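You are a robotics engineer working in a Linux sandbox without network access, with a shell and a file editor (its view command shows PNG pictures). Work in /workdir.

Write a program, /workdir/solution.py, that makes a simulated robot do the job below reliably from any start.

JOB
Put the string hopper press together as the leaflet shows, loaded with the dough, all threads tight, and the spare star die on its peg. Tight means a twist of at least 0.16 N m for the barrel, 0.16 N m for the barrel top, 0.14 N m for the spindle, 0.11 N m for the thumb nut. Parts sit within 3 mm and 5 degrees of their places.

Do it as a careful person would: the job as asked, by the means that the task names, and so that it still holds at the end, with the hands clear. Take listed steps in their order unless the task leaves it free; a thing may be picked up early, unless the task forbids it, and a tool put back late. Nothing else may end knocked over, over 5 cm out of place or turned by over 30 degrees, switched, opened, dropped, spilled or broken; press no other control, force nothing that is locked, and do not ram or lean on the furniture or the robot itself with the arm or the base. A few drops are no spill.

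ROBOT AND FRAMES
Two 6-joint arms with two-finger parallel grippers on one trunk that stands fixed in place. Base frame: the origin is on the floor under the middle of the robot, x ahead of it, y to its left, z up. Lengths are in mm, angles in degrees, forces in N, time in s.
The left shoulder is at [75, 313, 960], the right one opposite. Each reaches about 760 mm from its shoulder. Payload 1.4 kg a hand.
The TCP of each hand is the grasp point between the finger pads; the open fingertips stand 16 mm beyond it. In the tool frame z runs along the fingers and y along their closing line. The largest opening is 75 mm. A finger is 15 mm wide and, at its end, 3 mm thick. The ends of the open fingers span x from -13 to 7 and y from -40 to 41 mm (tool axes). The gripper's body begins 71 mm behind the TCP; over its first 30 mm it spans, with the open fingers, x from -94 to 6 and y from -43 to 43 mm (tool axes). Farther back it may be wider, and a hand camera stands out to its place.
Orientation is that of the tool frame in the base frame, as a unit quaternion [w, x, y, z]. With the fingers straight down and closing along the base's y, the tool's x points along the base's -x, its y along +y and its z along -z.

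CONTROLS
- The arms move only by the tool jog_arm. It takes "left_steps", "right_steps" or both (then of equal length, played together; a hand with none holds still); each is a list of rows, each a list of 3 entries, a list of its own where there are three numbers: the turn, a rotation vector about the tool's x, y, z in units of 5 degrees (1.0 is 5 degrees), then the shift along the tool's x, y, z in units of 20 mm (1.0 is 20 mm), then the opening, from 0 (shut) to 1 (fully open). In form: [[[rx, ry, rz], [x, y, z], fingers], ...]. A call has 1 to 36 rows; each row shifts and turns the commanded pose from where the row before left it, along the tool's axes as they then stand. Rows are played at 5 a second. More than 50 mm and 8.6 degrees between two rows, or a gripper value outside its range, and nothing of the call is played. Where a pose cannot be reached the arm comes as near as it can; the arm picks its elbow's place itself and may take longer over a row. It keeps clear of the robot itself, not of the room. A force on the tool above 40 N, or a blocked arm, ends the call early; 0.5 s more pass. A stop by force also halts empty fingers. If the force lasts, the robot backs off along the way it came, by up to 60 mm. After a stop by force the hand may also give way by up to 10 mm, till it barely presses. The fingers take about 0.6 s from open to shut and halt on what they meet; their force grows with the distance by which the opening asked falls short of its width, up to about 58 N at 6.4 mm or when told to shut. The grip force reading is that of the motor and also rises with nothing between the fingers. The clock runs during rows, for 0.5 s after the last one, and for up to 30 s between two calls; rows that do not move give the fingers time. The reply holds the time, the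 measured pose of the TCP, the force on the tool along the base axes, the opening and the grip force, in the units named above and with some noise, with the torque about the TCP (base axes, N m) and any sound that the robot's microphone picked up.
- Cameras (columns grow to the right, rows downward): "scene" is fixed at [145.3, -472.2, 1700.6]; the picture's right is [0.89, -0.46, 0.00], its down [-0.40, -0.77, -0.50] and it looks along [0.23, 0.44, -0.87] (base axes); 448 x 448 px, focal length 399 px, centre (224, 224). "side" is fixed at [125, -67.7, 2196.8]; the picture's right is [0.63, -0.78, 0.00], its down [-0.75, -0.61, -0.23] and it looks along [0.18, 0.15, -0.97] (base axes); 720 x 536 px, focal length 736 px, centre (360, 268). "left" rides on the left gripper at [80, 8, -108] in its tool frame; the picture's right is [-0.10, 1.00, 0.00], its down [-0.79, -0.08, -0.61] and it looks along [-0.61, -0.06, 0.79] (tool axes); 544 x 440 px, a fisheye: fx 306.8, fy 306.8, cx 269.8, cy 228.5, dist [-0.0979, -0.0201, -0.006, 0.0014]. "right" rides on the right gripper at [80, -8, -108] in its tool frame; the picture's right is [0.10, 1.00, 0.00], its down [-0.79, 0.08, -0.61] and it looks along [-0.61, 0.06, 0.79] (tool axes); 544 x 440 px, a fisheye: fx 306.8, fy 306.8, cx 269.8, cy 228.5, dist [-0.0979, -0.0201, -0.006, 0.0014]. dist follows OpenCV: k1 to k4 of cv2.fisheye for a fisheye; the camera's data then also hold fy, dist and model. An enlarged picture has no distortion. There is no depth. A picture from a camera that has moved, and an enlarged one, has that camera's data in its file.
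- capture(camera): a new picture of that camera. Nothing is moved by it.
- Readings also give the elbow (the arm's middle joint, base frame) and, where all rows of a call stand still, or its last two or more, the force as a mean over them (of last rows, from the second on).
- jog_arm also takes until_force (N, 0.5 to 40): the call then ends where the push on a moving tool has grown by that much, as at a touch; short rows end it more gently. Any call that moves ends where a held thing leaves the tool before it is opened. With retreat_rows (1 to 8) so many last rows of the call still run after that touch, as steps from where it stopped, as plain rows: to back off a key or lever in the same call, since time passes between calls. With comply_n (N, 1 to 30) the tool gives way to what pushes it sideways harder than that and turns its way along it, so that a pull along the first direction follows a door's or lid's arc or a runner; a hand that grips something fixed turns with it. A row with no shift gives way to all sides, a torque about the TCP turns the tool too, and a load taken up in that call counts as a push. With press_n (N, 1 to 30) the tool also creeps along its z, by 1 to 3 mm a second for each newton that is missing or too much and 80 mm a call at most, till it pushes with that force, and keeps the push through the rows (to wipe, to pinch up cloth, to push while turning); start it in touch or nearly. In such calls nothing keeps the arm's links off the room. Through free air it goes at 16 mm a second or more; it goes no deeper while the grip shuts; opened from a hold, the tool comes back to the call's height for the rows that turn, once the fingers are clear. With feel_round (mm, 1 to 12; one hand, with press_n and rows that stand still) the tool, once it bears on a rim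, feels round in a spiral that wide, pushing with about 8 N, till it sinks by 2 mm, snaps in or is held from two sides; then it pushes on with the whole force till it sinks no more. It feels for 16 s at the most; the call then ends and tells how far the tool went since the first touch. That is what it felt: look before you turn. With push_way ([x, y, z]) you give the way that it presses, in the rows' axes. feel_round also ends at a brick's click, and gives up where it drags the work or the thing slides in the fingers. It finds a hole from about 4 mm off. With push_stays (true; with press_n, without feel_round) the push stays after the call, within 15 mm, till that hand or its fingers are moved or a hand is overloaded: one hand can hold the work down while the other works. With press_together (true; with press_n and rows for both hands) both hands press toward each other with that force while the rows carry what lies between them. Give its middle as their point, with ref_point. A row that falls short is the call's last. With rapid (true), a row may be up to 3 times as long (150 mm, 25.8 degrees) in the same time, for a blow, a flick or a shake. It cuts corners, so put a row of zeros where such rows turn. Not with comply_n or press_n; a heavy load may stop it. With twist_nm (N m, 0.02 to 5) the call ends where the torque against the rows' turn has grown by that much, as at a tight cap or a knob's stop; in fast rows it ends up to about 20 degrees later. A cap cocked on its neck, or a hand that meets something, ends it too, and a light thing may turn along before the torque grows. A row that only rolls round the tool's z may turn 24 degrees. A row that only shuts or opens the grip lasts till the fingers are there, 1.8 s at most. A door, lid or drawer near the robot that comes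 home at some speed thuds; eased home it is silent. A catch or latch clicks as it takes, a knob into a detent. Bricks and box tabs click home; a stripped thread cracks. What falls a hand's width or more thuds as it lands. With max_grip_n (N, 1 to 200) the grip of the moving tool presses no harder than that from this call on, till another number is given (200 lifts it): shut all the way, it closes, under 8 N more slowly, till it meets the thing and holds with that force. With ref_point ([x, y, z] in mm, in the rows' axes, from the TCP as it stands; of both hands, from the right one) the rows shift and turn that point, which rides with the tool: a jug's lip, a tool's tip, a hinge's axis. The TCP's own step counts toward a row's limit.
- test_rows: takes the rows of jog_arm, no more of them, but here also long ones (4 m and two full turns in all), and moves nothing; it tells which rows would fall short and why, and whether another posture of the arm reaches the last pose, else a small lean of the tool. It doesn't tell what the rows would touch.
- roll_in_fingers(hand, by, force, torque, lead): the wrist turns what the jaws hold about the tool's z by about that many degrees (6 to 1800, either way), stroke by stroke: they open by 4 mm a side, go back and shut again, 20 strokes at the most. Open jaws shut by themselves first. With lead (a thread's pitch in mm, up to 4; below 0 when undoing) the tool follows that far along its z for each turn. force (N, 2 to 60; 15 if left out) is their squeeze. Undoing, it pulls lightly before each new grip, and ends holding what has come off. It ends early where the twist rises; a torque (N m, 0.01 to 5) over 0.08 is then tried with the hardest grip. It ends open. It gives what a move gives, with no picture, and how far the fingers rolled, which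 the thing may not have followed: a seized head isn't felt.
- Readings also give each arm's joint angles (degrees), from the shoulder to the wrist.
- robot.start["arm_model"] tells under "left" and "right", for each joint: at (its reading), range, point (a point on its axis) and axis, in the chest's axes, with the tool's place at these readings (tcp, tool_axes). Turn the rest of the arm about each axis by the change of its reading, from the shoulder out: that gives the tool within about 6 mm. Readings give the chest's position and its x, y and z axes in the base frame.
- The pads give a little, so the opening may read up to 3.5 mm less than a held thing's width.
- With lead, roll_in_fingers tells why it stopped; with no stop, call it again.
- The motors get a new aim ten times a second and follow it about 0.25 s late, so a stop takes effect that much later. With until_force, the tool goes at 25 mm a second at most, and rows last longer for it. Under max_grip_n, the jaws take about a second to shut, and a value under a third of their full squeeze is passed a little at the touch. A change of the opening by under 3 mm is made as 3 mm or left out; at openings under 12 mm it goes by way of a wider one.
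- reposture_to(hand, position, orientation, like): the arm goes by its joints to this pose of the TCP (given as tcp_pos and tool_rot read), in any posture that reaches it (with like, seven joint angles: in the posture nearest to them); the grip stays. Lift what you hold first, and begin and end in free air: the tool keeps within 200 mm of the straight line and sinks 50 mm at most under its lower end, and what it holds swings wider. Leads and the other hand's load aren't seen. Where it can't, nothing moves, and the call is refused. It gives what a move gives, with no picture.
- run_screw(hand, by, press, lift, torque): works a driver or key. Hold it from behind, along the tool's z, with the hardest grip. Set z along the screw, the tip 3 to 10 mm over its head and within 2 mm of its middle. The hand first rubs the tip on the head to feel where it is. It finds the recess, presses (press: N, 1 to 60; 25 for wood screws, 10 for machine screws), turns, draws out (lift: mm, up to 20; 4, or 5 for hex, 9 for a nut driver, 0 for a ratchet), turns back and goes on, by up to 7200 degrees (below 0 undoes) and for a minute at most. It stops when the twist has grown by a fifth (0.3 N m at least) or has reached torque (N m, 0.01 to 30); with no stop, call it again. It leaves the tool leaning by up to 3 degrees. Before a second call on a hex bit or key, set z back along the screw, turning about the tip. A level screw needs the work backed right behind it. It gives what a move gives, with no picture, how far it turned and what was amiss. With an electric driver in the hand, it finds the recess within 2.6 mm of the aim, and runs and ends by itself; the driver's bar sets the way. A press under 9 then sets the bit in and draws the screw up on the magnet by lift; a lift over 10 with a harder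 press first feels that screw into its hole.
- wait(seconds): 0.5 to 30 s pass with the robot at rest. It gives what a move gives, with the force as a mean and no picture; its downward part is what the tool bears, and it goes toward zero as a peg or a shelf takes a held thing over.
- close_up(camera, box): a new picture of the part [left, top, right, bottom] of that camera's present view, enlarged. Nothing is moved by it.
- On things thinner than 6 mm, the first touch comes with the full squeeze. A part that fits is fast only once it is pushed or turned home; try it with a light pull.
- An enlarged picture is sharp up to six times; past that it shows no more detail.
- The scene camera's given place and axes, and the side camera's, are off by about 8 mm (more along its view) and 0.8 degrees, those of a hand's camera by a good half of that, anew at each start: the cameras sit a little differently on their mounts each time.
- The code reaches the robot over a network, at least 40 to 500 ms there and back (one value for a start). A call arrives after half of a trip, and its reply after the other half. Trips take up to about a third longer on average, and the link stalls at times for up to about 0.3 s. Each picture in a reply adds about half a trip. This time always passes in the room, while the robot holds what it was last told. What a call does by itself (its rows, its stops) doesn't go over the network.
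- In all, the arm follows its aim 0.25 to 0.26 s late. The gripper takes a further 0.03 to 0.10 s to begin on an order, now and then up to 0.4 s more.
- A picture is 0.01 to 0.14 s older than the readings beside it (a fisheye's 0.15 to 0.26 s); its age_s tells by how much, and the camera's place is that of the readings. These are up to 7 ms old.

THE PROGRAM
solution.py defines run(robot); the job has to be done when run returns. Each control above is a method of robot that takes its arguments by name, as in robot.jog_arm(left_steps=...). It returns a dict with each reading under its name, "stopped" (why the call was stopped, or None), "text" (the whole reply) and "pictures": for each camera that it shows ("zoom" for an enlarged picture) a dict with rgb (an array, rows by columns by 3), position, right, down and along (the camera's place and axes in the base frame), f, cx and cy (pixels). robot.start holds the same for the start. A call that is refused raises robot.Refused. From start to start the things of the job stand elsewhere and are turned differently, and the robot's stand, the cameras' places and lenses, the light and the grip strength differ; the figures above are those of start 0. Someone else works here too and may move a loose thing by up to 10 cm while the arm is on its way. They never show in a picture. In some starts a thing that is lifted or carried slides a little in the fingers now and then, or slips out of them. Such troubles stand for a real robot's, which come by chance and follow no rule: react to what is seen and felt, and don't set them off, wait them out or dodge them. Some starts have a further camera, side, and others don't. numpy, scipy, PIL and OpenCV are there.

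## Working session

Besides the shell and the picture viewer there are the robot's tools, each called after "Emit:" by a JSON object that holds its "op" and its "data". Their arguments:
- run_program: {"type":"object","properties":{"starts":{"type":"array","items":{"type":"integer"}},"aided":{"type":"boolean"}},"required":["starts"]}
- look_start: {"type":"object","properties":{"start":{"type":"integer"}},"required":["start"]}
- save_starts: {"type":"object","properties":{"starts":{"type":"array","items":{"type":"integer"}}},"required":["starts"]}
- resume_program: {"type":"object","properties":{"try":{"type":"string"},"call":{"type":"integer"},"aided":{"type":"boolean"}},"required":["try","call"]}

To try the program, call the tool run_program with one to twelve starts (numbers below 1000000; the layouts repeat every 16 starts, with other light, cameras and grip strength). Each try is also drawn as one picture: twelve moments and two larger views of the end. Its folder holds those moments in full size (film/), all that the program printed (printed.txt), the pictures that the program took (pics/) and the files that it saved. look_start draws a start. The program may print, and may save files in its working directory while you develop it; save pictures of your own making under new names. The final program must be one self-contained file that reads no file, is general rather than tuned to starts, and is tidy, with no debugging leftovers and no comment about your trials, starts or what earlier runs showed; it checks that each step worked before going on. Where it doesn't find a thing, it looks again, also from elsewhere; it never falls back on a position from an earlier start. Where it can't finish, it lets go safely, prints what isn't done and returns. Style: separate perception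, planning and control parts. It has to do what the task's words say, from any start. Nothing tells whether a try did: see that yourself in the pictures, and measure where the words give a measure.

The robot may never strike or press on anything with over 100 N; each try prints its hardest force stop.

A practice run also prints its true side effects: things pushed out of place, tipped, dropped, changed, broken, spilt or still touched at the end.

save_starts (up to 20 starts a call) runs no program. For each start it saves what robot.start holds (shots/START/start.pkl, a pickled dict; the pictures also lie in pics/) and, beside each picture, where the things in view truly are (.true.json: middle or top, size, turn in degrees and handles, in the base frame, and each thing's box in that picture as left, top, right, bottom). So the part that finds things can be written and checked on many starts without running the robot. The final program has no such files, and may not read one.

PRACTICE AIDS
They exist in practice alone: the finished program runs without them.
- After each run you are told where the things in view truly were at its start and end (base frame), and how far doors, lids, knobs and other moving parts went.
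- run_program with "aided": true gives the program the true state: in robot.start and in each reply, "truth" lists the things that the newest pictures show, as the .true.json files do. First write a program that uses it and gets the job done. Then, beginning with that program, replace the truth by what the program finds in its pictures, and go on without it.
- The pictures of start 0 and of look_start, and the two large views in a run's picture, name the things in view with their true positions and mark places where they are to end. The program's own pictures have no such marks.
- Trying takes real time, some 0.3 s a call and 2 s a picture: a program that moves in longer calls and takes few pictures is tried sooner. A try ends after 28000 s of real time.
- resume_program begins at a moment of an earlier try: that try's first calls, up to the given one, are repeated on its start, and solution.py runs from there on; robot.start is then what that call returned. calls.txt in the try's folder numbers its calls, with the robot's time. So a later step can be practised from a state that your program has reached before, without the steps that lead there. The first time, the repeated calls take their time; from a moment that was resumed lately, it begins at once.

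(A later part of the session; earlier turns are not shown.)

```bash
cd /workdir; cat src/00_head.py src/10_geometry.py src/20_models.py src/25_chain.py
```

```text
"""Puts the string hopper press together as its leaflet shows.

Lengths are in mm, angles in degrees, forces in N. Poses are 4 x 4 matrices; a twist is a
shift followed by a rotation vector, both along the base axes.
"""

from dataclasses import dataclass
from functools import cache, cached_property

import cv2
import numpy as np
from scipy.spatial import ConvexHull
from scipy.spatial.transform import Rotation


class Trouble(Exception):
    """A step did not work out."""


# ======================================================================
# Geometry
# ======================================================================

UP = np.array([0.0, 0.0, 1.0])


def unit(v):
    v = np.asarray(v, float)
    return v / np.maximum(np.linalg.norm(v, axis=-1, keepdims=True), 1e-12)


def norm(v):
    return float(np.linalg.norm(v))


def wrap(angle, period=360.0):
    return (angle + period / 2) % period - period / 2


def rotation(vector):
    """Rotation matrix of a rotation vector in degrees."""
    return cv2.Rodrigues(np.radians(np.asarray(vector, float)))[0]


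def rotation_vector(matrix):
    return Rotation.from_matrix(matrix[:3, :3]).as_rotvec(degrees=True)


def pose(position=(0, 0, 0), turn=(0, 0, 0)):
    """4 x 4 pose from a position and a rotation matrix or vector."""
    turn = np.asarray(turn, float)
    result = np.eye(4)
    result[:3, :3] = turn if turn.ndim == 2 else rotation(turn)
    result[:3, 3] = position
    return result


def upright(x, y, z, yaw=0.0):
    return pose((x, y, z), (0, 0, yaw))


def inverse(frame):
    return pose(-frame[:3, :3].T @ frame[:3, 3], frame[:3, :3].T)


def apply(frame, points):
    return np.asarray(points, float) @ frame[:3, :3].T + frame[:3, 3]


def shifted(frame, shift):
    return pose(frame[:3, 3] + shift, frame[:3, :3])


def turned(frame, turn, pivot):
    """The frame turned by a rotation vector (base axes) about a point."""
    matrix = rotation(turn)
    return pose(pivot + matrix @ (frame[:3, 3] - pivot), matrix @ frame[:3, :3])


def nudged(frame, twist):
    """The frame shifted by twist[:3] and turned by twist[3:] about its origin."""
    return pose(frame[:3, 3] + twist[:3], rotation(twist[3:]) @ frame[:3, :3])


def difference(frame, reference):
    """The twist for which nudged(reference, twist) is the frame."""
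    return np.r_[frame[:3, 3] - reference[:3, 3],
                 rotation_vector(frame[:3, :3] @ reference[:3, :3].T)]


def carry_twist(origin, point):
    """The matrix that turns a twist about the origin into the same motion told about the point."""
    matrix = np.eye(6)
    matrix[:3, 3:] = np.radians(np.cross(np.eye(3), point - origin)).T
    return matrix


def yaw_of(frame):
    return np.degrees(np.arctan2(frame[1, 0], frame[0, 0]))


def lean_of(frame):
    """Rotation vector that takes the vertical to the frame's z axis."""
    axis = np.cross(UP, frame[:3, 2])
    return unit(axis) * np.degrees(np.arctan2(norm(axis), frame[2, 2]))


def heading(angle):
    return np.array([np.cos(np.radians(angle)), np.sin(np.radians(angle)), 0.0])


def bearing(vector):
    return np.degrees(np.arctan2(vector[1], vector[0]))


def spaced(length, step):
    count = max(1, int(round(length / step)))
    return (np.arange(count) + 0.5) / count


class Turned:
    """A solid of revolution; its profile (r, z) runs counter-clockwise round the material."""

    def __init__(self, profile, frame=None, plain=()):
        self.profile = np.array(profile, float)
        self.frame = np.eye(4) if frame is None else frame
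        self.back = inverse(self.frame)
        self.rims = [p for i, p in enumerate(self.profile) if p[0] > 0 and i not in plain]
        self.walls = [(a, b) for a, b in zip(self.profile, np.roll(self.profile, -1, 0))
                      if a[0] + b[0] > 0]

    def edges(self, eye, step):
        """Points and tangents of the rims and of the outline as seen from the eye."""
        eye = apply(self.back, eye)
        points, tangents = [np.zeros((0, 3))], [np.zeros((0, 3))]
        for r, z in self.rims:
            angle = 2 * np.pi * spaced(2 * np.pi * r, min(step, r))
            cos, sin = np.cos(angle), np.sin(angle)
            points.append(np.c_[r * cos, r * sin, np.full_like(cos, z)])
            tangents.append(np.c_[-sin, cos, 0 * cos])
        for (r0, z0), (r1, z1) in self.walls:
            if z1 - z0 < step:
                continue
            cosine = (r0 + (r0 - r1) * (z0 - eye[2]) / (z1 - z0)) / max(norm(eye[:2]), 1e-6)
            for side in (-1, 1) if abs(cosine) < 1 else ():
                out = heading(bearing(eye) + side * np.degrees(np.arccos(cosine)))
                a, b = out * r0 + UP * z0, out * r1 + UP * z1
                points.append(a + np.outer(spaced(norm(b - a), step), b - a))
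                tangents.append(np.tile(unit(b - a), (len(points[-1]), 1)))
        return apply(self.frame, np.vstack(points)), np.vstack(tangents) @ self.frame[:3, :3].T

    def hides(self, points, eye):
        """Which of the points have this solid between them and the eye."""
        p = apply(self.back, points)
        sight = apply(self.back, eye) - p
        reach = np.linalg.norm(sight, axis=1)
        d = sight / reach[:, None]
        d[np.abs(d[:, 2]) < 1e-9, 2] = 1e-9
        hidden = np.zeros(len(p), bool)
        for (r0, z0), (r1, z1) in self.walls:
            if abs(z1 - z0) < 1e-6:
                t = (z0 - p[:, 2]) / d[:, 2]
                r = np.hypot(p[:, 0] + t * d[:, 0], p[:, 1] + t * d[:, 1])
                hidden |= (t > 0.3) & (t < reach) & (r > min(r0, r1)) & (r < max(r0, r1) - 0.01)
                continue
            slope = (r1 - r0) / (z1 - z0)
            r = r0 - 0.02 * np.sign(z1 - z0) + slope * (p[:, 2] - z0)
            a = d[:, 0] ** 2 + d[:, 1] ** 2 - (slope * d[:, 2]) ** 2 + 1e-12
            b = p[:, 0] * d[:, 0] + p[:, 1] * d[:, 1] - r * slope * d[:, 2]
            square = b * b - a * (p[:, 0] ** 2 + p[:, 1] ** 2 - r * r)
            for sign in (-1, 1):
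                t = (-b + sign * np.sqrt(np.maximum(square, 0))) / a
                z = p[:, 2] + t * d[:, 2]
                hidden |= ((square > 0) & (t > 0.3) & (t < reach)
                           & (z > min(z0, z1)) & (z < max(z0, z1)))
        return hidden

    def distance(self, points):
        """How far the points lie outside the solid (negative inside)."""
        p = apply(self.back, points)
        flat = np.c_[np.hypot(p[:, 0], p[:, 1]), p[:, 2]]
        nearest, inside = np.full(len(p), np.inf), np.zeros(len(p), bool)
        for a, b in self.walls:
            share = np.clip((flat - a) @ (b - a) / ((b - a) @ (b - a)), 0, 1)
            nearest = np.minimum(nearest, np.hypot(*(flat - a - np.outer(share, b - a)).T))
            if a[1] != b[1]:
                share = (flat[:, 1] - a[1]) / (b[1] - a[1])
                inside ^= (((flat[:, 1] >= a[1]) != (flat[:, 1] >= b[1]))
                           & (flat[:, 0] < a[0] + share * (b[0] - a[0])))
        return np.where(inside, -nearest, nearest)

    def hulls(self):
        """Corners of convex pieces whose pictures together make up the solid's picture."""
        ring = np.array([heading(angle) for angle in range(0, 360, 15)])
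        return [apply(self.frame, np.vstack([ring * r + UP * z for r, z in (a, b)]))
                for a, b in self.walls if b[1] > a[1]]


class Block:
    """The convex hull of some corners. Its edges are its outline and its sharp creases.

    seams are heights at which it goes on in another block, without an edge.
    """

    def __init__(self, corners, crease=40.0, seams=()):
        self.corners = np.array(corners, float)
        hull = ConvexHull(self.corners)
        self.planes = hull.equations
        pairs = [(f, g, np.delete(hull.simplices[f], k))
                 for f, row in enumerate(hull.neighbors) for k, g in enumerate(row) if g > f]
        pairs = [pair for pair in pairs
                 if not any((self.corners[pair[2], 2] == z).all() for z in seams)]
        self.faces = np.array([pair[:2] for pair in pairs])
        self.ends = self.corners[np.array([pair[2] for pair in pairs])]
        normals = self.planes[self.faces, :3]
        self.sharp = (normals[:, 0] * normals[:, 1]).sum(1) < np.cos(np.radians(crease))

    def edges(self, eye, step):
        facing = (self.planes @ np.r_[eye, 1] > 0)[self.faces].sum(1)
        points, tangents = [np.zeros((0, 3))], [np.zeros((0, 3))]
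        for a, b in self.ends[(facing == 1) | ((facing == 2) & self.sharp)]:
            if norm(b - a) > 0.4 * step:
                points.append(a + np.outer(spaced(norm(b - a), step), b - a))
                tangents.append(np.tile(unit(b - a), (len(points[-1]), 1)))
        return np.vstack(points), np.vstack(tangents)

    def hides(self, points, eye):
        start = points @ self.planes[:, :3].T + self.planes[:, 3] + 0.05
        rate = (eye - points) @ self.planes[:, :3].T
        t = -start / np.where(np.abs(rate) < 1e-9, 1e-9, rate)
        enter = np.where(rate < 0, t, 0).max(1)
        leave = np.where(rate >= 0, t, 1).min(1)
        return enter < leave

    def distance(self, points):
        return (points @ self.planes[:, :3].T + self.planes[:, 3]).max(1)

    def hulls(self):
        return [self.corners]


class Lines:
    """Edges that belong to no solid of their own: a closed line through some corners."""

    def __init__(self, corners):
        self.corners = np.array(corners, float)

    def edges(self, eye, step):
        pairs = list(zip(self.corners, np.roll(self.corners, -1, 0)))
        points = [a + np.outer(spaced(norm(b - a), step), b - a) for a, b in pairs]
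        tangents = [np.tile(unit(b - a), (len(p), 1)) for (a, b), p in zip(pairs, points)]
        return np.vstack(points), np.vstack(tangents)

    def hides(self, points, eye):
        return np.zeros(len(points), bool)

    def distance(self, points):
        return np.full(len(points), np.inf)

    def hulls(self):
        return []


class Group:
    """Shapes that stand together at some pose. Those of a blank group show no edges."""

    def __init__(self, shapes, frame=None, blank=False):
        self.shapes, self.blank = shapes, blank
        self.pose = np.eye(4) if frame is None else frame.copy()

    @property
    def position(self):
        return self.pose[:3, 3]

    def edges(self, eye, step):
        eye = apply(inverse(self.pose), eye)
        parts = [(np.zeros((0, 3)),) * 2]
        parts += [shape.edges(eye, step) for shape in self.shapes if not self.blank]
        points, tangents = map(np.vstack, zip(*parts))
        return apply(self.pose, points), tangents @ self.pose[:3, :3].T

    def hides(self, points, eye):
        back = inverse(self.pose)
        points, eye = apply(back, points), apply(back, eye)
        hidden = np.zeros(len(points), bool)
        for shape in self.shapes:
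            if not hidden.all():
                hidden[~hidden] = shape.hides(points[~hidden], eye)
        return hidden

    def distance(self, points):
        points = apply(inverse(self.pose), points)
        return np.min([np.full(len(points), np.inf),
                       *(shape.distance(points) for shape in self.shapes)], 0)

    def hulls(self):
        return [apply(self.pose, hull) for shape in self.shapes for hull in shape.hulls()]


def rod(a, b, radius):
    a, b = np.array(a, float), np.array(b, float)
    z = unit(b - a)
    x = unit(np.cross(z, [0.3, 1.0, 0.1]))
    profile = [(0, 0), (radius, 0), (radius, norm(b - a)), (0, norm(b - a))]
    return Turned(profile, pose(a, np.c_[x, np.cross(z, x), z]), plain=(1, 2))


def slab(x, y, z, length, width, radius, pieces=6):
    """Corners of a level rectangle with rounded corners."""
    corners = []
    for quarter, (sx, sy) in enumerate(((1, 1), (-1, 1), (-1, -1), (1, -1))):
        centre = np.array([x + sx * (length / 2 - radius), y + sy * (width / 2 - radius), z])
        angles = np.linspace(0, 90, pieces + 1) if radius else [0]
        corners += [centre + radius * heading(90 * quarter + a) for a in angles]
    return corners


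def box(x, y, z):
    """The block between these ranges along the three axes."""
    return Block([(a, b, c) for a in x for b in y for c in z])


# ======================================================================
# The kit and the hand. Each part has its own frame, with z up from its underside.
# ======================================================================

PLATE = (-25.0, 183.6, 135.6, 30.0)     # middle along x, length, width, corner radius
PEG_X = -89.1                           # the stand's frame lies on the axis of its ring
RING_WIDTH, RING_TOP = 54.0, 82.0
TRAY_FLOOR = 4.0


@dataclass(eq=False)
class Kind:
    """What is known of a part beforehand."""

    name: str
    shapes: list
    colours: tuple              # the colour classes that it shows
    height: float
    radius: float
    seat: tuple = (0, 0, 0)     # its place in the stand's frame
    period: float = 0.0         # the turn after which it looks the same; 0 if it is round
    rest: float = TRAY_FLOOR    # the height over the table at which it waits
    holder: tuple = ()          # shapes that stay behind when it is taken
    patch: tuple = ()           # the shapes that show its colour, if not all do
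    width: float = 0.0          # where it is gripped: its width there,
    grip: float = 0.0           # the height of the fingertips,
    squeeze: float = 30.0       # the force,
    tilt: float = 10.0          # and the tilt of the hand that suits best
    depth: float = 0.0          # how far it goes down from the first touch to its seat


def stand_shapes():
    x, length, width, corner = PLATE
    levels = ((2.0, 1.4), (3.4, 0.0), (10.3, 0.0), (11.7, 1.4))
    plate = [c for z, cut in levels
             for c in slab(x, 0, z, length - 2 * cut, width - 2 * cut, corner - cut)]
    shapes = [
        Block(plate, crease=60),
        Turned([(20.4, 61), (36.03, 61), (36.03, 70), (27.02, 70), (27.02, 81.15), (26.4, 82),
                (24.8, 82), (24.1, 81.3), (24.1, 79), (20.4, 79), (20.4, 70)], plain=(5, 7)),
        Turned([(0, 11.7), (13, 11.7), (13, 19.8), (2.7, 19.8), (2.7, 27.8), (1.45, 29.9),
                (0, 29.9)], pose((PEG_X, 0, 0)))]
    for out in map(heading, (0, 120, 240)):
        shapes += [rod(out * 55.85 + UP * 18, out * 54.4 + UP * 38, 4.2),
                   rod(out * 52.6 + UP * 46, out * 38.7 + UP * 60, 4.2),
                   Turned([(0, 11.7), (7.9, 11.7), (5.95, 16.7), (0, 16.7)], pose(out * 56.1))]
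    return shapes


def handle_shapes():
    shapes = [box((-11, 11), (-11, 11), (3.5, 11.5)), Lines(slab(0, 0, 11.5, 9.8, 9.8, 0))]
    for side in (-1, 1):
        levels = ((0, 2), (2, 0), (13, 0), (15, 2))
        wood = [c for z, cut in levels
                for c in slab(41 * side, 0, z, 42 - 2 * cut, 18 - 2 * cut, 3 - cut, 2)]
        shapes += [Block(wood, crease=89), box((11 * side, 20 * side), (-7, 7), (3.5, 11.5))]
    return shapes


STAND = Kind("stand", stand_shapes(), ("red", "brass"), RING_TOP, 130, period=360, rest=0,
             width=RING_WIDTH, grip=74.5, squeeze=50)
STAR_DIE = Kind("star die", [Turned([(0, 0), (23.5, 0), (23.5, 3), (0, 3)])],
                ("pale",), 3, 23.5, (PEG_X, 0, 19.8), rest=14, width=47, grip=-2.5, squeeze=20,
                depth=10.1)
BRASS_DIE = Kind("brass die", [Turned([(0, 0), (23, 0), (23.5, 0.5), (23.5, 2.5), (23, 3), (0, 3)],
                                      plain=(1, 3))],
                 ("brass",), 3, 23.5, (0, 0, 79), rest=14, width=47, grip=-0.5, squeeze=20,
                 tilt=0, depth=3)
BARREL = Kind("barrel", [Turned([(27.5, 0), (31, 0), (31, 15), (26.6, 18), (26.6, 82), (22.5, 82),
                                 (22.5, 11), (27.5, 11)])],
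              ("brass",), 82, 31, (0, 0, 71), width=53.2, grip=52, squeeze=40, depth=11)
DOUGH = Kind("dough", [Turned([(0, 0), (18.7, 0), (20.7, 2), (20.7, 51), (18.7, 54), (0, 54)],
                              plain=(1, 3))],
             ("pale",), 54, 20.7, (0, 0, 82), width=41.4, grip=42, squeeze=4, depth=71)
PISTON = Kind("piston", [Turned([(0, 0), (20.1, 0), (21.5, 1.4), (21.5, 8), (8, 8), (8, 24),
                                 (0, 24)], plain=(1,))],
              ("pale",), 24, 21.5, (0, 0, 136), width=16, grip=14, squeeze=30, depth=17)
TOP = Kind("barrel top", [Turned([(27, 0), (30.5, 0), (30.5, 20.2), (26.4, 24.4), (11.1, 24.4),
                                  (11.1, 36.4), (5.8, 36.4), (5.3, 18), (27, 18)], plain=(7, 8))],
           ("brass",), 36.4, 30.5, (0, 0, 142), width=61, grip=8, squeeze=40, depth=11)
SPINDLE = Kind("spindle", [Turned([(0, 0), (4.9, 0), (4.9, 60), (12, 60), (12, 72), (3, 72),
                                   (3, 88.5), (2, 90), (0, 90)], plain=(2, 5, 6)),
                           box((-4.15, 4.15), (-4.15, 4.15), (72, 79.5))],
               ("pale",), 90, 12, (0, 0, 160), period=90, width=24, grip=63, squeeze=50, depth=18.4,
               patch=(Turned([(0, 60), (12, 60), (12, 72), (4, 72), (3, 90), (0, 90)]),),
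               holder=(Turned([(6.2, 0), (11, 0), (11, 22), (6.2, 22)]),))
HANDLE = Kind("cross handle", handle_shapes(), ("wood", "pale"), 15, 63, (0, 0, 228.5), period=180,
              width=22, grip=5.5, squeeze=40, depth=18)
NUT = Kind("thumb nut", [Turned([(0, 0), (11, 0), (11, 20), (6, 24), (0, 24)])],
           ("brass",), 24, 11, (0, 0, 240), width=22, grip=9, squeeze=30, depth=10)
PARTS = (STAR_DIE, BRASS_DIE, BARREL, DOUGH, PISTON, TOP, SPINDLE, HANDLE, NUT)

FULL_GAP = 75.0
FINGERTIP = np.array([0.6, 0.0, 16.0])      # the middle between the fingers' ends, in tool axes
FINGER_FRONT = 6.55
# Cuts through a finger: z, back edge inside and outside, thickness in front and at the back.
FINGER_CUTS = ((16.0, -5.3, -5.3, 2.96, 2.96), (-10.65, -28.1, -28.1, 7.14, 7.04),
               (-32.0, -42.7, -48.7, 15.6, 14.65), (-50.0, -96.0, -96.0, 23.0, 18.0),
               (-60.0, -96.0, -96.0, 23.0, 18.0))
# Balls (x, y, z, radius) round the gripper's body, its camera and the wrist.
HAND_BALLS = np.array([(x, y, -80, 22) for x in (-80, -45, -10) for y in (-42, -14, 14, 42)]
                      + [(88, y, -120, 26) for y in (-12, 12)] + [(45, 0, -135, 28)]
                      + [(-44, 0, z, 48) for z in (-130, -170, -210, -240)], float)


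def finger_cut(index, gap, side):
    z, inner_back, outer_back, front, back = FINGER_CUTS[index]
    y = gap / 2 + 0.0246 * (FINGERTIP[2] - z)
    return np.array([(FINGER_FRONT, side * y, z), (inner_back, side * y, z),
                     (outer_back, side * (y + back), z), (FINGER_FRONT, side * (y + front), z)])


def hand_shapes(gap):
    """The gripper as its camera sees it; only the fingers' ends are modelled closely."""
    seams = [cut[0] for cut in FINGER_CUTS[1:]]
    pieces = [[Block(np.vstack([finger_cut(i, gap, side), finger_cut(i + 1, gap, side)]), 170, seams)
               for side in (-1, 1)] for i in range(len(FINGER_CUTS) - 1)]
    body = box((-100, 12), (-66, 66), (-200, -56))
    return [*pieces[0], *pieces[1], Group([*pieces[2], *pieces[3], body], blank=True)]


@cache
def hand_balls(gap):
    """Balls (x, y, z, radius) that cover the hand's surface, in tool axes."""
    points = []
    for side in (-1, 1):
        for i, rows in enumerate((6, 3, 3)):
            for share in np.arange(rows + (i == 2)) / rows:
                cut = (1 - share) * finger_cut(i, gap, side) + share * finger_cut(i + 1, gap, side)
                for a, b in (cut[:2], cut[2:]):
                    points += list(np.linspace(a, b, 2 + int(norm(a - b) / 9)))
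    return np.vstack([np.c_[points, np.zeros(len(points))], HAND_BALLS])


class Chain:
    """One arm's joints, as its readings tell them."""

    def __init__(self, model, chest):
        self.used = [i for i, (low, high) in enumerate(model["range"]) if high > low]
        self.zero = np.array(model["at"], float)[self.used]
        self.low, self.high = np.array(model["range"], float)[self.used].T
        self.points = apply(chest, model["point"])[self.used]
        self.axes = unit(np.array(model["axis"], float)[self.used]) @ chest[:3, :3].T
        axes = Rotation.from_matrix(np.array(model["tool_axes"], float).T).as_matrix()
        self.tool = chest @ pose(model["tcp"], axes)

    def forward(self, joints):
        """The tool's pose, its twist for a degree of each joint, and the joints' places."""
        turn, shift, points, axes = np.eye(3), np.zeros(3), [], []
        for point, axis, change in zip(self.points, self.axes, joints - self.zero):
            points.append(turn @ point + shift)
            axes.append(turn @ axis)
            turn = turn @ rotation(axis * change)
            shift = points[-1] - turn @ point
        tool, points, axes = pose(shift, turn) @ self.tool, np.array(points), np.array(axes)
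        rates = np.c_[np.radians(np.cross(axes, tool[:3, 3] - points)), axes].T
        return tool, rates, points


def solve_joints(forward, target, joints, low=-np.inf, high=np.inf):
    """Joint angles within the limits that bring the tool to the target, or None."""
    weights, last = np.array([1, 1, 1, 4, 4, 4.0]), np.inf
    for _ in range(30):
        tool, rates = forward(joints)[:2]
        miss, rates = difference(target, tool) * weights, rates * weights[:, None]
        if norm(miss) < 0.03:
            return joints
        if abs(last - norm(miss)) < 0.003 * norm(miss):
            break
        change = np.linalg.solve(rates.T @ rates + 0.02 * np.eye(6), rates.T @ miss)
        change *= min(1.0, 30 / max(np.abs(change).max(), 1e-9))
        joints, last = np.clip(joints + change, low, high), norm(miss)
    return None
```

```bash
cd /workdir; cat src/30_fit.py src/32_search.py src/34_reckon.py
```

```text
# ======================================================================
# Perception: pictures, and fitting models to their edges
# ======================================================================

PIXEL_MIDDLE = 0.5
FIELD_ANGLE = 1.25      # radians off a camera's axis up to which its lens model is trusted
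EDGE_CONTRAST = 12.0
FAINTEST_EDGE = 0.2
EDGE_NOISE = 1.2        # pixels


def camera_pose(picture):
    axes = np.array([picture["right"], picture["down"], picture["along"]], float).T
    return pose(picture["position"], Rotation.from_matrix(axes).as_matrix())


def pick_pixels(image, pixels):
    flat = np.asarray(pixels, np.float32).reshape(-1, 2)
    padded = np.resize(flat, (-(-len(flat) // 512), 512, 2))
    values = cv2.remap(image, padded, None, cv2.INTER_LINEAR, borderMode=cv2.BORDER_REPLICATE)
    return values.reshape(padded.shape[0] * 512, -1)[:len(flat)].reshape(*pixels.shape[:-1], -1)


def ramp(values, low, high):
    return np.clip((values - low) / (high - low), 0, 1)


class View:
    """A picture, with the pose of its camera and the things known to stand before it."""

    def __init__(self, picture, frame=None):
        self.rgb = picture["rgb"]
        self.height, self.width = self.rgb.shape[:2]
        self.f = float(picture["f"])
        self.centre = np.array([picture["cx"], picture["cy"]], float) - PIXEL_MIDDLE
        self.dist = np.array(picture["dist"], float) if "dist" in picture else None
        self.pose = camera_pose(picture) if frame is None else frame
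        self.screens = []
        self.smoothed, self.classes = {}, {}

    @property
    def eye(self):
        return self.pose[:3, 3]

    def bend(self, angle):
        k1, k2, k3, k4 = self.dist
        square = angle * angle
        return angle * (1 + square * (k1 + square * (k2 + square * (k3 + square * k4))))

    def project(self, points):
        """Pixels of points in the base frame; far outside the picture for those not in sight."""
        local = apply(inverse(self.pose), np.atleast_2d(points))
        radial = np.maximum(np.hypot(local[:, 0], local[:, 1]), 1e-9)
        angle = np.arctan2(radial, local[:, 2])
        limited = np.minimum(angle, FIELD_ANGLE)
        spread = np.tan(limited) if self.dist is None else self.bend(limited)
        spread = np.where(angle > FIELD_ANGLE, 20.0, spread)
        return self.centre + local[:, :2] * (self.f * spread / radial)[:, None]

    def rays(self, pixels):
        flat = (np.atleast_2d(pixels) - self.centre) / self.f
        if self.dist is not None:
            radial = np.maximum(np.linalg.norm(flat, axis=1), 1e-9)
            angles = np.linspace(0, FIELD_ANGLE, 200)
            flat = flat * (np.tan(np.interp(radial, self.bend(angles), angles)) / radial)[:, None]
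        return unit(np.c_[flat, np.ones(len(flat))]) @ self.pose[:3, :3].T

    def on_level(self, pixels, z):
        """Where the sight lines through these pixels meet the height z."""
        rays = self.rays(pixels)
        return self.eye + rays * ((z - self.eye[2]) / np.minimum(rays[:, 2], -1e-6))[:, None]

    def inside(self, pixels, margin=2):
        return ((pixels >= margin) & (pixels <= (self.width - 1 - margin,
                                                 self.height - 1 - margin))).all(-1)

    def shows(self, points):
        return self.inside(self.project(points)) & ~Group(self.screens).hides(points, self.eye)

    def scale(self, point):
        """Pixels for a millimetre at this point."""
        return self.f / norm(point - self.eye)

    def sample(self, pixels, blur=0.8):
        """Colours at these pixels, with the dark tones stretched."""
        if blur not in self.smoothed:
            tones = 100 * np.log(self.rgb.astype(np.float32) + 60)
            self.smoothed[blur] = cv2.GaussianBlur(tones, (0, 0), blur)
        return pick_pixels(self.smoothed[blur], pixels)

    def colour(self, *names):
        """How much each pixel belongs to one of these colour classes, from 0 to 1."""
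        if not self.classes:
            rgb = cv2.GaussianBlur(self.rgb.astype(np.float32), (0, 0), 0.8) + 4
            hue, saturation, value = cv2.split(cv2.cvtColor(rgb, cv2.COLOR_RGB2HSV))
            hue = wrap(hue)
            green = ramp(rgb[..., 1] / np.maximum(rgb[..., 0], rgb[..., 2]), 1.04, 1.10)
            self.classes = {
                "green": green * ramp(value, 35, 55),
                "red": ramp(abs(hue - 3), 15, 9) * ramp(saturation, 0.32, 0.45),
                "wood": ramp(abs(hue - 22), 15, 10) * ramp(saturation, 0.3, 0.4),
                "brass": ramp(abs(hue - 43), 22, 15) * ramp(saturation, 0.36, 0.5),
                "pale": ramp(saturation, 0.34, 0.24) * ramp(value, 100, 135) * (1 - green)}
        return np.max([self.classes[name] for name in names], 0).astype(np.float32)

    @cached_property
    def blind(self):
        """The pixels in which the hand or what it holds is in the way."""
        size = (self.width // 6, self.height // 6)
        pixels = (np.stack(np.meshgrid(*map(np.arange, size)), -1).reshape(-1, 2) + 0.5) * 6
        hidden = Group(self.screens).hides(self.eye + 400 * self.rays(pixels), self.eye)
        mask = cv2.dilate(hidden.reshape(size[::-1]).astype(np.float32), np.ones((2, 2)))
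        return cv2.resize(mask, (self.width, self.height))

    def silhouette(self, body):
        mask = np.zeros((self.height, self.width), np.uint8)
        for hull in body.hulls():
            corners = np.round(16 * self.project(hull)).astype(np.int32)
            cv2.fillConvexPoly(mask, cv2.convexHull(corners), 1, cv2.LINE_8, 4)
        return mask


class Outline:
    """The edges of one body that one view should show."""

    def __init__(self, view, body, obstacles=(), spacing=5.0):
        self.view, self.body = view, body
        step = max(spacing / view.scale(body.position), 0.5)
        points, tangents = body.edges(view.eye, step)
        seen = view.inside(view.project(points), 4)
        seen[seen] = ~Group([body, *obstacles]).hides(points[seen], view.eye)
        self.points = apply(inverse(body.pose), points[seen])
        self.tangents = tangents[seen] @ body.pose[:3, :3]

    def __len__(self):
        return len(self.points)

    def place(self):
        """The edge points in the base frame, their pixels, and the edges' normals there."""
        points = apply(self.body.pose, self.points)
        pixels = self.view.project(points)
        ahead = self.view.project(points + 0.1 * self.tangents @ self.body.pose[:3, :3].T)
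        along = unit(ahead - pixels)
        return points, pixels, np.c_[-along[:, 1], along[:, 0]]

    def contrast(self, pixels, normals, blur):
        """How strongly the picture changes across the edges at these pixels, from 0 to 1."""
        along = normals[..., ::-1] * (1, -1) * 1.5 * blur
        change = sum(self.view.sample(pixels + 0.7 * blur * normals + k * along, blur)
                     - self.view.sample(pixels - 0.7 * blur * normals + k * along, blur)
                     for k in (-1, 1))
        strength = np.linalg.norm(change, axis=-1) / 2
        return strength / (strength + EDGE_CONTRAST) * self.view.inside(pixels)

    def offsets(self, reach):
        """For each point, the way along its normal to the likeliest edge, and its worth."""
        _, pixels, normals = self.place()
        blur = 0.8 if reach < 5 else 1.4 if reach < 10 else 2.4
        count = np.ceil(reach / blur * 1.6)
        steps = np.arange(-count, count + 1) * blur / 1.6
        strength = self.contrast(pixels[:, None] + steps[:, None] * normals[:, None],
                                 normals[:, None], blur)
        before, middle, after = strength[:, :-2], strength[:, 1:-1], strength[:, 2:]
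        peak = (middle >= before) & (middle > after) & (middle > FAINTEST_EDGE)
        way = steps[1:-1] + (blur / 3.2) * (before - after) / np.minimum(
            before - 2 * middle + after, -1e-6)
        merit = np.where(peak, middle * np.exp(-2.0 * (steps[1:-1] / reach) ** 2), 0)
        rows, best = np.arange(len(pixels)), merit.argmax(1)
        return way[rows, best] * peak[rows, best], (middle * peak)[rows, best]

    def support(self, reach=2.0):
        """The share of the edge points that have an edge of the picture close by."""
        if len(self) < 8:
            return 0.0
        way, worth = self.offsets(max(reach, 2.0) + 1)
        return float(np.mean((worth > 0) & (np.abs(way) < reach)))

    def best_shift(self, reach):
        """The shift in the picture, up to reach pixels, that suits the edges best."""
        _, pixels, normals = self.place()
        every = slice(None, None, max(1, len(pixels) // 150))
        shift = np.zeros(2)
        while reach > 2:
            blur = 0.8 if reach < 12 else 1.4 if reach < 24 else 2.4
            count = np.ceil(reach / blur / 1.5)
            line = np.arange(-count, count + 1) * blur * 1.5
            grid = shift + np.stack(np.meshgrid(line, line), -1).reshape(-1, 2)
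            scores = self.contrast(pixels[every] + grid[:, None], normals[None, every], blur)
            shift = grid[scores.mean(1).argmax()]
            reach = 0 if blur == 0.8 else 2.5 * blur
        return shift


@dataclass
class Fit:
    """Where a body was seen, how surely, and the share of its edges that bear it out."""

    pose: np.ndarray
    covariance: np.ndarray
    support: float


def fit_edges(view, expected, spread, obstacles=(), slide=0.0, reach=8.0):
    """Moves a body from its expected pose till it lies on the picture's edges.

    spread is that pose's covariance, or its six standard deviations. The body is first slid
    across the picture by up to slide mm; then edges are sought up to reach pixels away.
    """
    covariance = np.asarray(spread, float)
    covariance = covariance if covariance.ndim == 2 else np.diag(covariance ** 2)
    prior = np.linalg.inv(covariance)
    body, obstacles = Group(expected.shapes, expected.pose), [*view.screens, *obstacles]
    outline = Outline(view, body, obstacles)
    if slide and len(outline) >= 8:
        middle = outline.place()[0].mean(0)
        shift = outline.best_shift(min(slide * view.scale(middle), 90))
        ray = view.rays(view.project(middle) + shift)[0]
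        body.pose = shifted(body.pose, view.eye + ray * norm(middle - view.eye) - middle)
    reaches = [r for r in (20, 14, 10, 7, 5, 3, 2, 2) if r <= reach]
    for stage, radius in enumerate(reaches):
        if stage == len(reaches) - 2 or (stage == 0 and slide) or radius == 10:
            outline = Outline(view, body, obstacles)
        if len(outline) < 8:
            return Fit(expected.pose, covariance, 0.0)
        _, pixels, normals = outline.place()
        way, worth = outline.offsets(radius)
        found = pixels + way[:, None] * normals
        for _ in range(3):
            points = apply(body.pose, outline.points)
            pixels = view.project(points)
            gradient = np.stack([((view.project(points + 0.05 * axis) - pixels) * normals).sum(1)
                                 for axis in np.eye(3)], 1) / 0.05
            rates = np.c_[gradient, np.radians(np.cross(points - body.position, gradient))]
            miss = ((found - pixels) * normals).sum(1)
            weight = worth / (1 + (3 * miss / radius) ** 2) ** 2 / max(EDGE_NOISE, radius / 2) ** 2
            matrix = prior + rates.T @ (rates * weight[:, None])
            vector = prior @ difference(expected.pose, body.pose) + rates.T @ (miss * weight)
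            body.pose = nudged(body.pose, np.linalg.solve(matrix, vector))
    return Fit(body.pose, np.linalg.inv(matrix), outline.support())


# ======================================================================
# Perception: searching a picture for a part
# ======================================================================

WORK_AREA = ((120.0, 800.0), (-560.0, 640.0))       # what the arms can reach of the table


def in_work_area(point):
    return all(low < value < high for value, (low, high) in zip(point, WORK_AREA))


def waiting(kind, frame):
    """The part as it waits to be taken."""
    return Group([*kind.shapes, Group(kind.holder, blank=True)], frame)


def match_colour(view, kind, body, reach=0):
    """Slides the part's silhouette by up to reach pixels to where its colour fills it and ends.

    Returns a score of at most 1, and the shift.
    """
    shape = view.silhouette(Group(kind.patch or kind.shapes, body.pose))
    left, top, width, height = cv2.boundingRect(shape)
    rim = max(2, int(0.12 * np.sqrt(shape.sum())))
    if not 12 < shape.sum() < 0.5 * shape.size:
        return 0.0, np.zeros(2)
    pad = rim + reach

    def window(image, margin):
        image = cv2.copyMakeBorder(image, pad, pad, pad, pad, cv2.BORDER_CONSTANT, value=0)
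        return image[top + pad - margin:top + pad + height + margin,
                     left + pad - margin:left + pad + width + margin].astype(np.float32)

    inner = window(shape, rim)
    outer = cv2.dilate(inner, cv2.getStructuringElement(cv2.MORPH_ELLIPSE, (2 * rim + 1,) * 2)) - inner
    seen = window(1 - view.blind, pad)
    colour = window(view.colour(*kind.colours), pad) * seen
    filled, spilt = (cv2.matchTemplate(colour, mask, cv2.TM_CCORR) / np.maximum(
        cv2.matchTemplate(seen, mask, cv2.TM_CCORR), 0.75 * mask.sum()) for mask in (inner, outer))
    _, score, _, place = cv2.minMaxLoc(filled - spilt)
    return score, np.array(place, float) - reach


def colour_candidates(view, kind, table):
    """Poses at which patches of the part's colour could be the part, the likeliest first."""
    mask = (view.colour(kind.colours[0]) * (1 - view.blind) > 0.5).astype(np.uint8)
    mask = cv2.morphologyEx(mask, cv2.MORPH_CLOSE, np.ones((3, 3)))
    _, _, stats, middles = cv2.connectedComponentsWithStats(mask)
    lift = UP * kind.height * (0.2 if kind is STAND else 0.7)
    level, found = table + kind.rest + lift[2], []
    for (_, _, width, height, area), middle in zip(stats[1:], middles[1:]):
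        spot = view.on_level(middle, level)[0]
        size = view.scale(spot) * kind.radius
        if not in_work_area(spot) or not 0.1 * size < np.sqrt(area) < 3 * size + 60 * view.scale(spot):
            continue
        tried = []
        for yaw in np.arange(0, kind.period, 12) if kind.period > 90 else [0]:
            body = Group(kind.shapes, pose(spot - lift, UP * yaw))
            for reach in (int(max(width / 2, height / 2, size)), 3):
                score, shift = match_colour(view, kind, body, reach)
                moved = view.on_level(view.project(body.position + lift) + shift, level)[0]
                body.pose[:3, 3] = moved - lift
                if score < 0.2:
                    break
            tried.append((score, body.pose))
        found += sorted(tried, key=lambda item: -item[0])[:3]
    return [frame for score, frame in sorted(found, key=lambda item: -item[0]) if score > 0.25]


def search(view, kind, table, doubt=3.0, most=4):
    """Sightings (score, pose) of the part in the view, the best first.

    doubt is how far the table's height and the camera's place may be off.
    """
    spread = (15, 15, doubt + 2, doubt / 6, doubt / 6, 10 if kind.period > 90 else 0.01)
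    sightings = []
    for frame in colour_candidates(view, kind, table)[:most]:
        seen = fit_edges(view, waiting(kind, frame), spread, reach=10 if kind is STAND else 5)
        body = waiting(kind, seen.pose)
        edges = Outline(view, body, view.screens).support(1.2)
        sightings.append((edges * max(match_colour(view, kind, body, 1)[0], 0), seen.pose))
    return sorted(sightings, key=lambda item: -item[0])


# ======================================================================
# Perception: where the hands and the stand truly are
# ======================================================================

SIDES = ("left", "right")
USUAL_TABLE = 720.0
# An arm's errors, six of each: of its joints' zeros, of its foot, of its tool, the joints'
# play, their sag under load, and a slack that holds only near the present posture.
ZEROS, FOOT, TOOL, PLAY, SAG, SLACK = (slice(i, i + 6) for i in range(0, 36, 6))
SLACK_SPREAD = np.array([0.8, 0.8, 0.8, 0.2, 0.2, 0.2])
ERROR_SPREAD = np.r_[[3.0] * 6, 8, 8, 8, 1, 1, 1, 0.7, 0.7, 0.7, 0.4, 0.4, 0.4,
                     [0.08] * 6, [0.1] * 6, SLACK_SPREAD]
USUAL_PLAY = np.array([-0.15, 0, 0, 0, -0.08, -0.08])
STAND_SLOT = slice(72, 78)


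class Reckoner:
    """A Kalman filter that learns each arm's errors and the stand's pose from looks at it."""

    def __init__(self, chains):
        self.chains = chains
        self.slots = {side: slice(36 * i, 36 * i + 36) for i, side in enumerate(SIDES)}
        self.errors = np.zeros(72)
        for slot in self.slots.values():
            self.errors[slot][PLAY] = USUAL_PLAY
        self.stand = upright(0, 0, USUAL_TABLE)
        self.covariance = np.diag(np.r_[ERROR_SPREAD, ERROR_SPREAD, 50, 50, 25, 0.03, 0.03, 20] ** 2)

    @property
    def table(self):
        return self.stand[2, 3]

    def forward(self, side, joints, play):
        """Like Chain.forward, for the true tool; also how its pose hangs on the errors."""
        chain, errors = self.chains[side], self.errors[self.slots[side]]
        lever = chain.forward(joints)[1][2]
        tool, rates, places = chain.forward(
            joints + errors[ZEROS] + errors[PLAY] * play + errors[SAG] * lever)
        tool = shifted(turned(tool, errors[FOOT][3:], places[0]), errors[FOOT][:3])
        axes = np.kron(np.eye(2), tool[:3, :3])
        tool = nudged(tool, axes @ errors[TOOL] + errors[SLACK])
        return tool, rates, places, np.hstack([rates, carry_twist(places[0], tool[:3, 3]), axes,
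                                               rates * play, rates * lever, np.eye(6)])

    def note_motion(self, side, degrees):
        """An arm has moved by so many degrees, which wears off what was known of its slack."""
        kept = np.exp(-degrees / 15)
        slack = np.arange(78)[self.slots[side]][SLACK]
        self.errors[slack] *= kept
        self.covariance[slack] *= kept
        self.covariance[:, slack] *= kept
        self.covariance[slack, slack] += (1 - kept ** 2) * SLACK_SPREAD ** 2

    def doubt_stand(self, shift, turn):
        """The stand may have slid by about this much."""
        self.covariance[STAND_SLOT, STAND_SLOT] += np.diag([shift, shift, 0, 0, 0, turn]) ** 2

    def put_stand(self, frame):
        self.stand = upright(*frame[:2, 3], self.table, yaw_of(frame))
        self.doubt_stand(30, 10)

    def sight_model(self, side, joints, play):
        """How the stand's apparent pose hangs on all errors, and that pose's covariance."""
        tool, _, _, rates = self.forward(side, joints, play)
        matrix = np.zeros((6, 78))
        matrix[:, self.slots[side]] = -carry_twist(tool[:3, 3], self.stand[:3, 3]) @ rates
        matrix[:, STAND_SLOT] = np.eye(6)
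        return matrix, matrix @ self.covariance @ matrix.T

    def take_in(self, side, joints, play, seen):
        """Learns from a fit of the stand that was made with sight_model's covariance."""
        miss = difference(seen.pose, self.stand)
        matrix, spread = self.sight_model(side, joints, play)
        if miss @ np.linalg.solve(spread, miss) > 25:
            self.doubt_stand(2 + norm(miss[:2]), 0.5 + abs(miss[5]))
            matrix, spread = self.sight_model(side, joints, play)
        gain = self.covariance @ matrix.T @ np.linalg.inv(spread)
        change = gain @ miss
        self.errors += change[:72]
        self.stand = nudged(self.stand, change[STAND_SLOT])
        self.covariance -= gain @ (spread - seen.covariance) @ gain.T
        self.covariance = (self.covariance + self.covariance.T) / 2
```

```bash
cd /workdir; cat src/36_world.py src/40_plan.py
```

```text
class World:
    """What is known of the table: the press so far, the loose parts, and the bare top."""

    CELL = 5.0

    def __init__(self, reckoner):
        self.reckoner = reckoner
        self.fitted = {}        # the parts in the press, with their poses in the stand's frame
        self.loose = {}         # the other parts, with their poses
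        axes = [np.arange(low, high, self.CELL) for low, high in WORK_AREA]
        self.cells = np.stack(np.meshgrid(*axes, indexing="ij"), -1)
        self.bare = np.zeros(self.cells.shape[:2], bool)

    @property
    def stand(self):
        return self.reckoner.stand

    @property
    def table(self):
        return self.reckoner.table

    def press(self, without=None):
        parts = [Group(kind.shapes, frame) for kind, frame in self.fitted.items() if kind is not without]
        return Group([*STAND.shapes, *parts], self.stand)

    def others(self, without=None):
        return [waiting(kind, frame) for kind, frame in self.loose.items() if kind is not without]

    def obstacles(self, without=None):
        return [*([] if without is STAND else [self.press(without)]), *self.others(without)]

    def map_bare_table(self, view):
        points = np.c_[self.cells.reshape(-1, 2), np.full(self.bare.size, self.table)]
        green = pick_pixels(view.colour("green"), view.project(points))[:, 0] > 0.6
        steep = unit(view.eye - points)[:, 2] > 0.5
        self.bare |= (green & steep & view.shows(points)).reshape(self.bare.shape)

    def fix_hand(self, arm, view, slide=4.0, reach=14, least=0.5):
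        """Finds the hand's pose against the press from a picture of it. Tells if that worked."""
        state = arm.side, arm.joints, arm.play
        spread = self.reckoner.sight_model(*state)[1]
        seen = fit_edges(view, self.press(), spread, self.others(), slide, reach)
        if seen.support >= least:
            self.reckoner.take_in(*state, seen)
            arm.place_view(view)
        return seen.support >= least

    def fix_part(self, view, kind, slide=10.0):
        """Finds a loose part's exact pose from a close picture. Tells if it is there."""
        spread = (slide, slide, 3, 0.4, 0.4, 5 if kind.period > 90 else 0.01)
        seen = fit_edges(view, waiting(kind, self.loose[kind]), spread, self.obstacles(kind), slide, 14)
        there = seen.support > 0.55 and match_colour(view, kind, Group([], seen.pose), 2)[0] > 0.2
        if there:
            self.loose[kind] = upright(*seen.pose[:3, 3], yaw_of(seen.pose))
        return there

    def find_stand(self, views, doubt):
        """Searches pictures for the stand. Tells if it was found."""
        sightings = [s for view in views for s in search(view, STAND, self.table, doubt)[:1]]
        score, frame = max(sightings, key=lambda item: item[0], default=(0, None))
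        if score > 0.3:
            self.reckoner.put_stand(frame)
        return score > 0.3

    def find_parts(self, view, kinds):
        """Searches a picture for these parts; of two claims on a place the better one wins."""
        claims = [(score, kind, frame) for kind in kinds
                  for score, frame in search(view, kind, self.table) if score > 0.25]
        taken = [Group(STAND.shapes, self.stand)]
        taken += [waiting(kind, frame) for kind, frame in self.loose.items() if kind not in kinds]
        found = []
        for _, kind, frame in sorted(claims, key=lambda claim: -claim[0]):
            middle = apply(frame, [UP * kind.height / 2])
            if kind not in found and all(body.distance(middle)[0] > 0.6 * min(kind.radius, 25)
                                         and norm(body.position[:2] - middle[0, :2]) > 25
                                         for body in taken):
                found.append(kind)
                taken.append(waiting(kind, frame))
                self.loose[kind] = frame
        return found


def fit_camera_mount(arm, view):
    """Corrects the camera's place on the hand by where it shows the fingers. Tells if it could."""
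    hand, view.screens = view.screens[0], []
    about_camera = carry_twist(view.eye, hand.position)
    spread = about_camera @ np.diag([3, 3, 3, 0.3, 0.3, 0.3]) ** 2 @ about_camera.T
    sight, seen = unit(hand.position - view.eye), None
    for depth in (0, -6, 6, -12, 12):
        start = Group(hand.shapes, shifted(hand.pose, depth * sight))
        if seen is None or seen.support < 0.92:
            fit = fit_edges(view, start, spread, slide=12, reach=20)
            seen = fit if seen is None or fit.support > seen.support else seen
    if seen.support > 0.8:
        arm.mount = inverse(seen.pose) @ view.pose
    arm.place_view(view)
    return seen.support > 0.8


def fit_hold(arm, view, spread=(2.5, 1.5, 2.5, 2, 4, 2)):
    """Finds how the part sits in the fingers. Tells if it could."""
    load, kind = view.screens.pop(), arm.held
    axes = np.kron(np.eye(2), arm.tool[:3, :3])
    about_grip = carry_twist(apply(arm.tool, FINGERTIP), load.position) @ axes
    covariance = about_grip @ np.diag(np.square(spread)) @ about_grip.T
    seen = fit_edges(view, load, covariance, slide=3, reach=14)
    if seen.support < 0.6:
        second = fit_edges(view, load, 9 * covariance, slide=10, reach=20)
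        seen = max(seen, second, key=lambda result: result.support)
    if seen.support > 0.45:
        arm.hold = inverse(arm.tool) @ seen.pose
    arm.place_view(view)
    return seen.support > 0.45


def around(point, radius):
    """Points that span a ball, for a picture to take in."""
    return point + radius * np.vstack([np.eye(3), -np.eye(3)])


# ======================================================================
# Planning: postures, grasps and paths
# ======================================================================

STRAIGHT_ELBOW = 20.0
TILTS = range(0, 50, 5)
RISE = 15.0         # how far over its mouth a part is brought before it is lined up


def hand_pose(tip, yaw, tilt):
    """The tool's pose with the fingertips at a point, tilted from down toward the bearing yaw."""
    axes = rotation((0, 0, yaw)) @ rotation((0, 180 - tilt, 0))
    return pose(tip - axes @ FINGERTIP, axes)


def hand_yaw(tool):
    return bearing(tool[:3, 1]) - 90


def outward(arm, point):
    return bearing(point - arm.foot)


def reach(arm, tool, near=None, margin=3.0):
    """Joint angles for a pose of the tool that keep a margin to the limits, or None."""
    low, high = arm.chain.low + margin, arm.chain.high - margin
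    low[2] = max(low[2], STRAIGHT_ELBOW + 2 * margin)
    if near is None:
        swing = np.sign(arm.chain.axes[0, 2]) * outward(arm, tool[:3, 3])
        near = np.array([swing, 35, 85, 50, 90, 0.0])
    return solve_joints(arm.forward, tool, near, low, high)


def clearance(world, arm, joints, gap, without=None, tips=True):
    """The least room between the arm with its load and the things on the table."""
    tool, _, places, _ = arm.forward(joints)
    balls = hand_balls(5 * round(gap / 5))
    balls = balls if tips else balls[balls[:, 2] < 4]
    points = np.vstack([apply(tool, balls[:, :3]), np.linspace(places[2], places[4], 5)])
    radii = np.r_[balls[:, 3], [45] * 5]
    if arm.held and tips:
        corners = np.vstack(Group(arm.held.shapes, tool @ arm.hold).hulls())[::2]
        points, radii = np.vstack([points, corners]), np.r_[radii, np.zeros(len(corners))]
    room = min((points[:, 2] - radii).min() - world.table - TRAY_FLOOR, 60)
    for body in world.obstacles(without):
        near = np.linalg.norm(points[:, :2] - body.position[:2], axis=1) - radii < 130 + room
        if near.any():
            room = min(room, (body.distance(points[near]) - radii[near]).min())
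    return room


def straight_path(arm, goal, step=15.0):
    """Joint angles that take the hand to a pose along a straight line."""
    start, joints, path = arm.tool, arm.joints, []
    twist = difference(goal, start)
    count = 1 + int(max(norm(twist[:3]) / step, norm(twist[3:]) / 8))
    for share in np.arange(1, count + 1) / count:
        joints = reach(arm, nudged(start, share * twist), joints, margin=0.5)
        if joints is None:
            raise Trouble("a pose is out of reach")
        path.append(joints)
    return path


def raised(arm, joints, height):
    """The posture with the hand lifted to a height, and drawn in if it must be."""
    tool = arm.forward(joints)[0]
    inward = -heading(outward(arm, tool[:3, 3]))
    for drawn in range(0, 200, 20):
        lifted = shifted(tool, UP * max(height - tool[2, 3], 0) + inward * drawn)
        posture = reach(arm, lifted, joints)
        if posture is not None:
            return posture
    return joints


def free_path(world, arm, goal):
    """Joint angles that lead to the goal posture over the things on the table."""
    gap = max(arm.gap, arm.asked_gap)
    needed = min(25, *(clearance(world, arm, ends, gap) - 2 for ends in (arm.joints, goal)))
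    lowest = min(arm.forward(ends)[0][2, 3] for ends in (arm.joints, goal))
    best = (-np.inf, [goal])
    for height in np.r_[0, np.arange(lowest + 25, world.table + 380, 30)]:
        path = [raised(arm, arm.joints, height), raised(arm, goal, height), goal] if height else [goal]
        room = np.inf
        for a, b in zip([arm.joints, *path], path):
            for joints in np.linspace(a, b, 3 + int(np.abs(b - a).max() / 3))[1:-1]:
                if room > best[0]:
                    room = min(room, clearance(world, arm, joints, gap))
        if room >= needed:
            return path
        best = max(best, (room, path), key=lambda item: item[0])
    if best[0] < min(needed, 3):
        raise Trouble("there is no free way for the arm")
    return best[1]


def vantage(world, arm, point, distance, turn=0.0, tilt=10.0, roll=0.0, below=10.0):
    """A posture in which the camera sees a point from a distance, clear of the fingertips."""
    eye = arm.mount[:3, 3]
    sight = rotation((0, below, 0)) @ unit(FINGERTIP - eye)
    for more in range(0, 45, 5):
        for share in (1.0, 0.6):
            tool = hand_pose(np.zeros(3), outward(arm, point) + turn * share, tilt + more)
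            tool = tool @ pose(turn=(roll * share, 0, 0))
            tool = shifted(tool, point - apply(tool, eye + sight * distance))
            joints = reach(arm, tool, margin=5)
            if joints is not None and clearance(world, arm, joints, FULL_GAP) > 40:
                return joints
    return None


def rate_posture(world, arm, tip, yaw, tilt, gap, rise, without=None):
    """What it costs to work at a point with this hand pose, coming from rise mm above."""
    joints = reach(arm, hand_pose(tip, yaw, tilt), margin=6)
    if joints is None or reach(arm, hand_pose(tip + UP * rise, yaw, tilt), joints, 4) is None:
        return np.inf
    room = clearance(world, arm, joints, gap, without, tips=False)
    if room < 3:
        return np.inf
    return 1.5 * max(14 - room, 0) + 0.08 * abs(wrap(yaw - outward(arm, tip)))


def best_yaw(world, arm, tip, yaws, *posture):
    """The cheapest of some bearings for the hand, with its cost."""
    best = (np.inf, None)
    for yaw in sorted(yaws, key=lambda yaw: abs(wrap(yaw - outward(arm, tip)))):
        if best[0] > 0.08 * abs(wrap(yaw - outward(arm, tip))):
            best = min(best, (rate_posture(world, arm, tip, yaw, *posture), yaw), key=lambda b: b[0])
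    return best


def any_yaws(arm, point):
    return list(outward(arm, point) + np.arange(-105, 106, 15))


def open_gap(kind):
    return min(kind.width + 22, FULL_GAP)


def plan_grasp(world, arm, kind, seat, pick_yaws=None, seat_yaws=None):
    """The tilt and the two bearings of the hand for taking a part and bringing it to its seat."""
    start, end = (frame[:3, 3] + UP * kind.grip for frame in (world.loose[kind], seat))
    best = (np.inf,)
    for tilt in sorted(TILTS, key=lambda tilt: abs(tilt - kind.tilt)):
        cost = 0.4 * abs(tilt - kind.tilt)
        if cost < best[0]:
            put, seat_yaw = best_yaw(world, arm, end, seat_yaws or any_yaws(arm, end), tilt,
                                     kind.width + 8, RISE + kind.depth)
            if cost + put < best[0]:
                take, pick_yaw = best_yaw(world, arm, start, pick_yaws or any_yaws(arm, start), tilt,
                                          open_gap(kind), hover_height(kind), kind)
                best = min(best, (cost + put + take, tilt, pick_yaw, seat_yaw), key=lambda b: b[0])
    if best[0] == np.inf:
        raise Trouble(f"the {kind.name} cannot be reached")
    return best[1:]


def hover_height(kind):
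    """How far over its grip the hand waits before it comes down on a part."""
    return max(kind.height - kind.grip + 15, 28)


def carrying_pose(arm, point, yaw):
    """The tool's pose that holds its part upright on a point, with the hand at a bearing."""
    tool = turned(arm.tool, -lean_of(arm.tool @ arm.hold), point)
    tool = turned(tool, UP * (yaw - hand_yaw(tool)), point)
    return shifted(tool, point - (tool @ arm.hold)[:3, 3])


def plan_drag(world, arms):
    """The shift over the bare table that brings the stand nearest to both arms."""
    x, length, width, corner = PLATE
    rim = np.array(slab(x, 0, 0, length, width, corner, 3))
    rim = apply(world.stand, np.vstack([np.linspace(a, b, 1 + int(norm(b - a) / 10), endpoint=False)
                                        for a, b in zip(rim, np.roll(rim, -1, 0))]))[:, :2]
    cells = np.c_[world.cells.reshape(-1, 2), np.full(world.bare.size, world.table + 6)]
    under = (world.press().distance(cells) < 14).reshape(world.bare.shape)
    bare = cv2.morphologyEx((world.bare | under).astype(np.uint8), cv2.MORPH_CLOSE, np.ones((2, 2)))
    room = cv2.distanceTransform(bare, cv2.DIST_L2, 5) * world.CELL

    def room_at(shift):
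        places = (rim + shift - world.cells[0, 0]) / world.CELL
        return pick_pixels(room, places[:, ::-1]).min()

    def cost(shift):
        ring = world.stand[:2, 3] + shift
        far = {side: norm(ring - arm.foot[:2]) for side, arm in arms.items()}
        return max(far["right"], far["left"] - 40, 400) + 0.05 * norm(shift)

    shifts = [np.array([dx, dy], float) for dx in range(-260, 1, 10) for dy in range(-120, 121, 10)]
    for shift in sorted(shifts, key=cost):
        if cost(shift) > cost(np.zeros(2)) - 15:
            break
        if all(room_at(shift * share) >= 8 + 10 * min(2 * share, 1) for share in np.linspace(1, 0.1, 10)):
            return np.r_[shift, 0]
    return None
```

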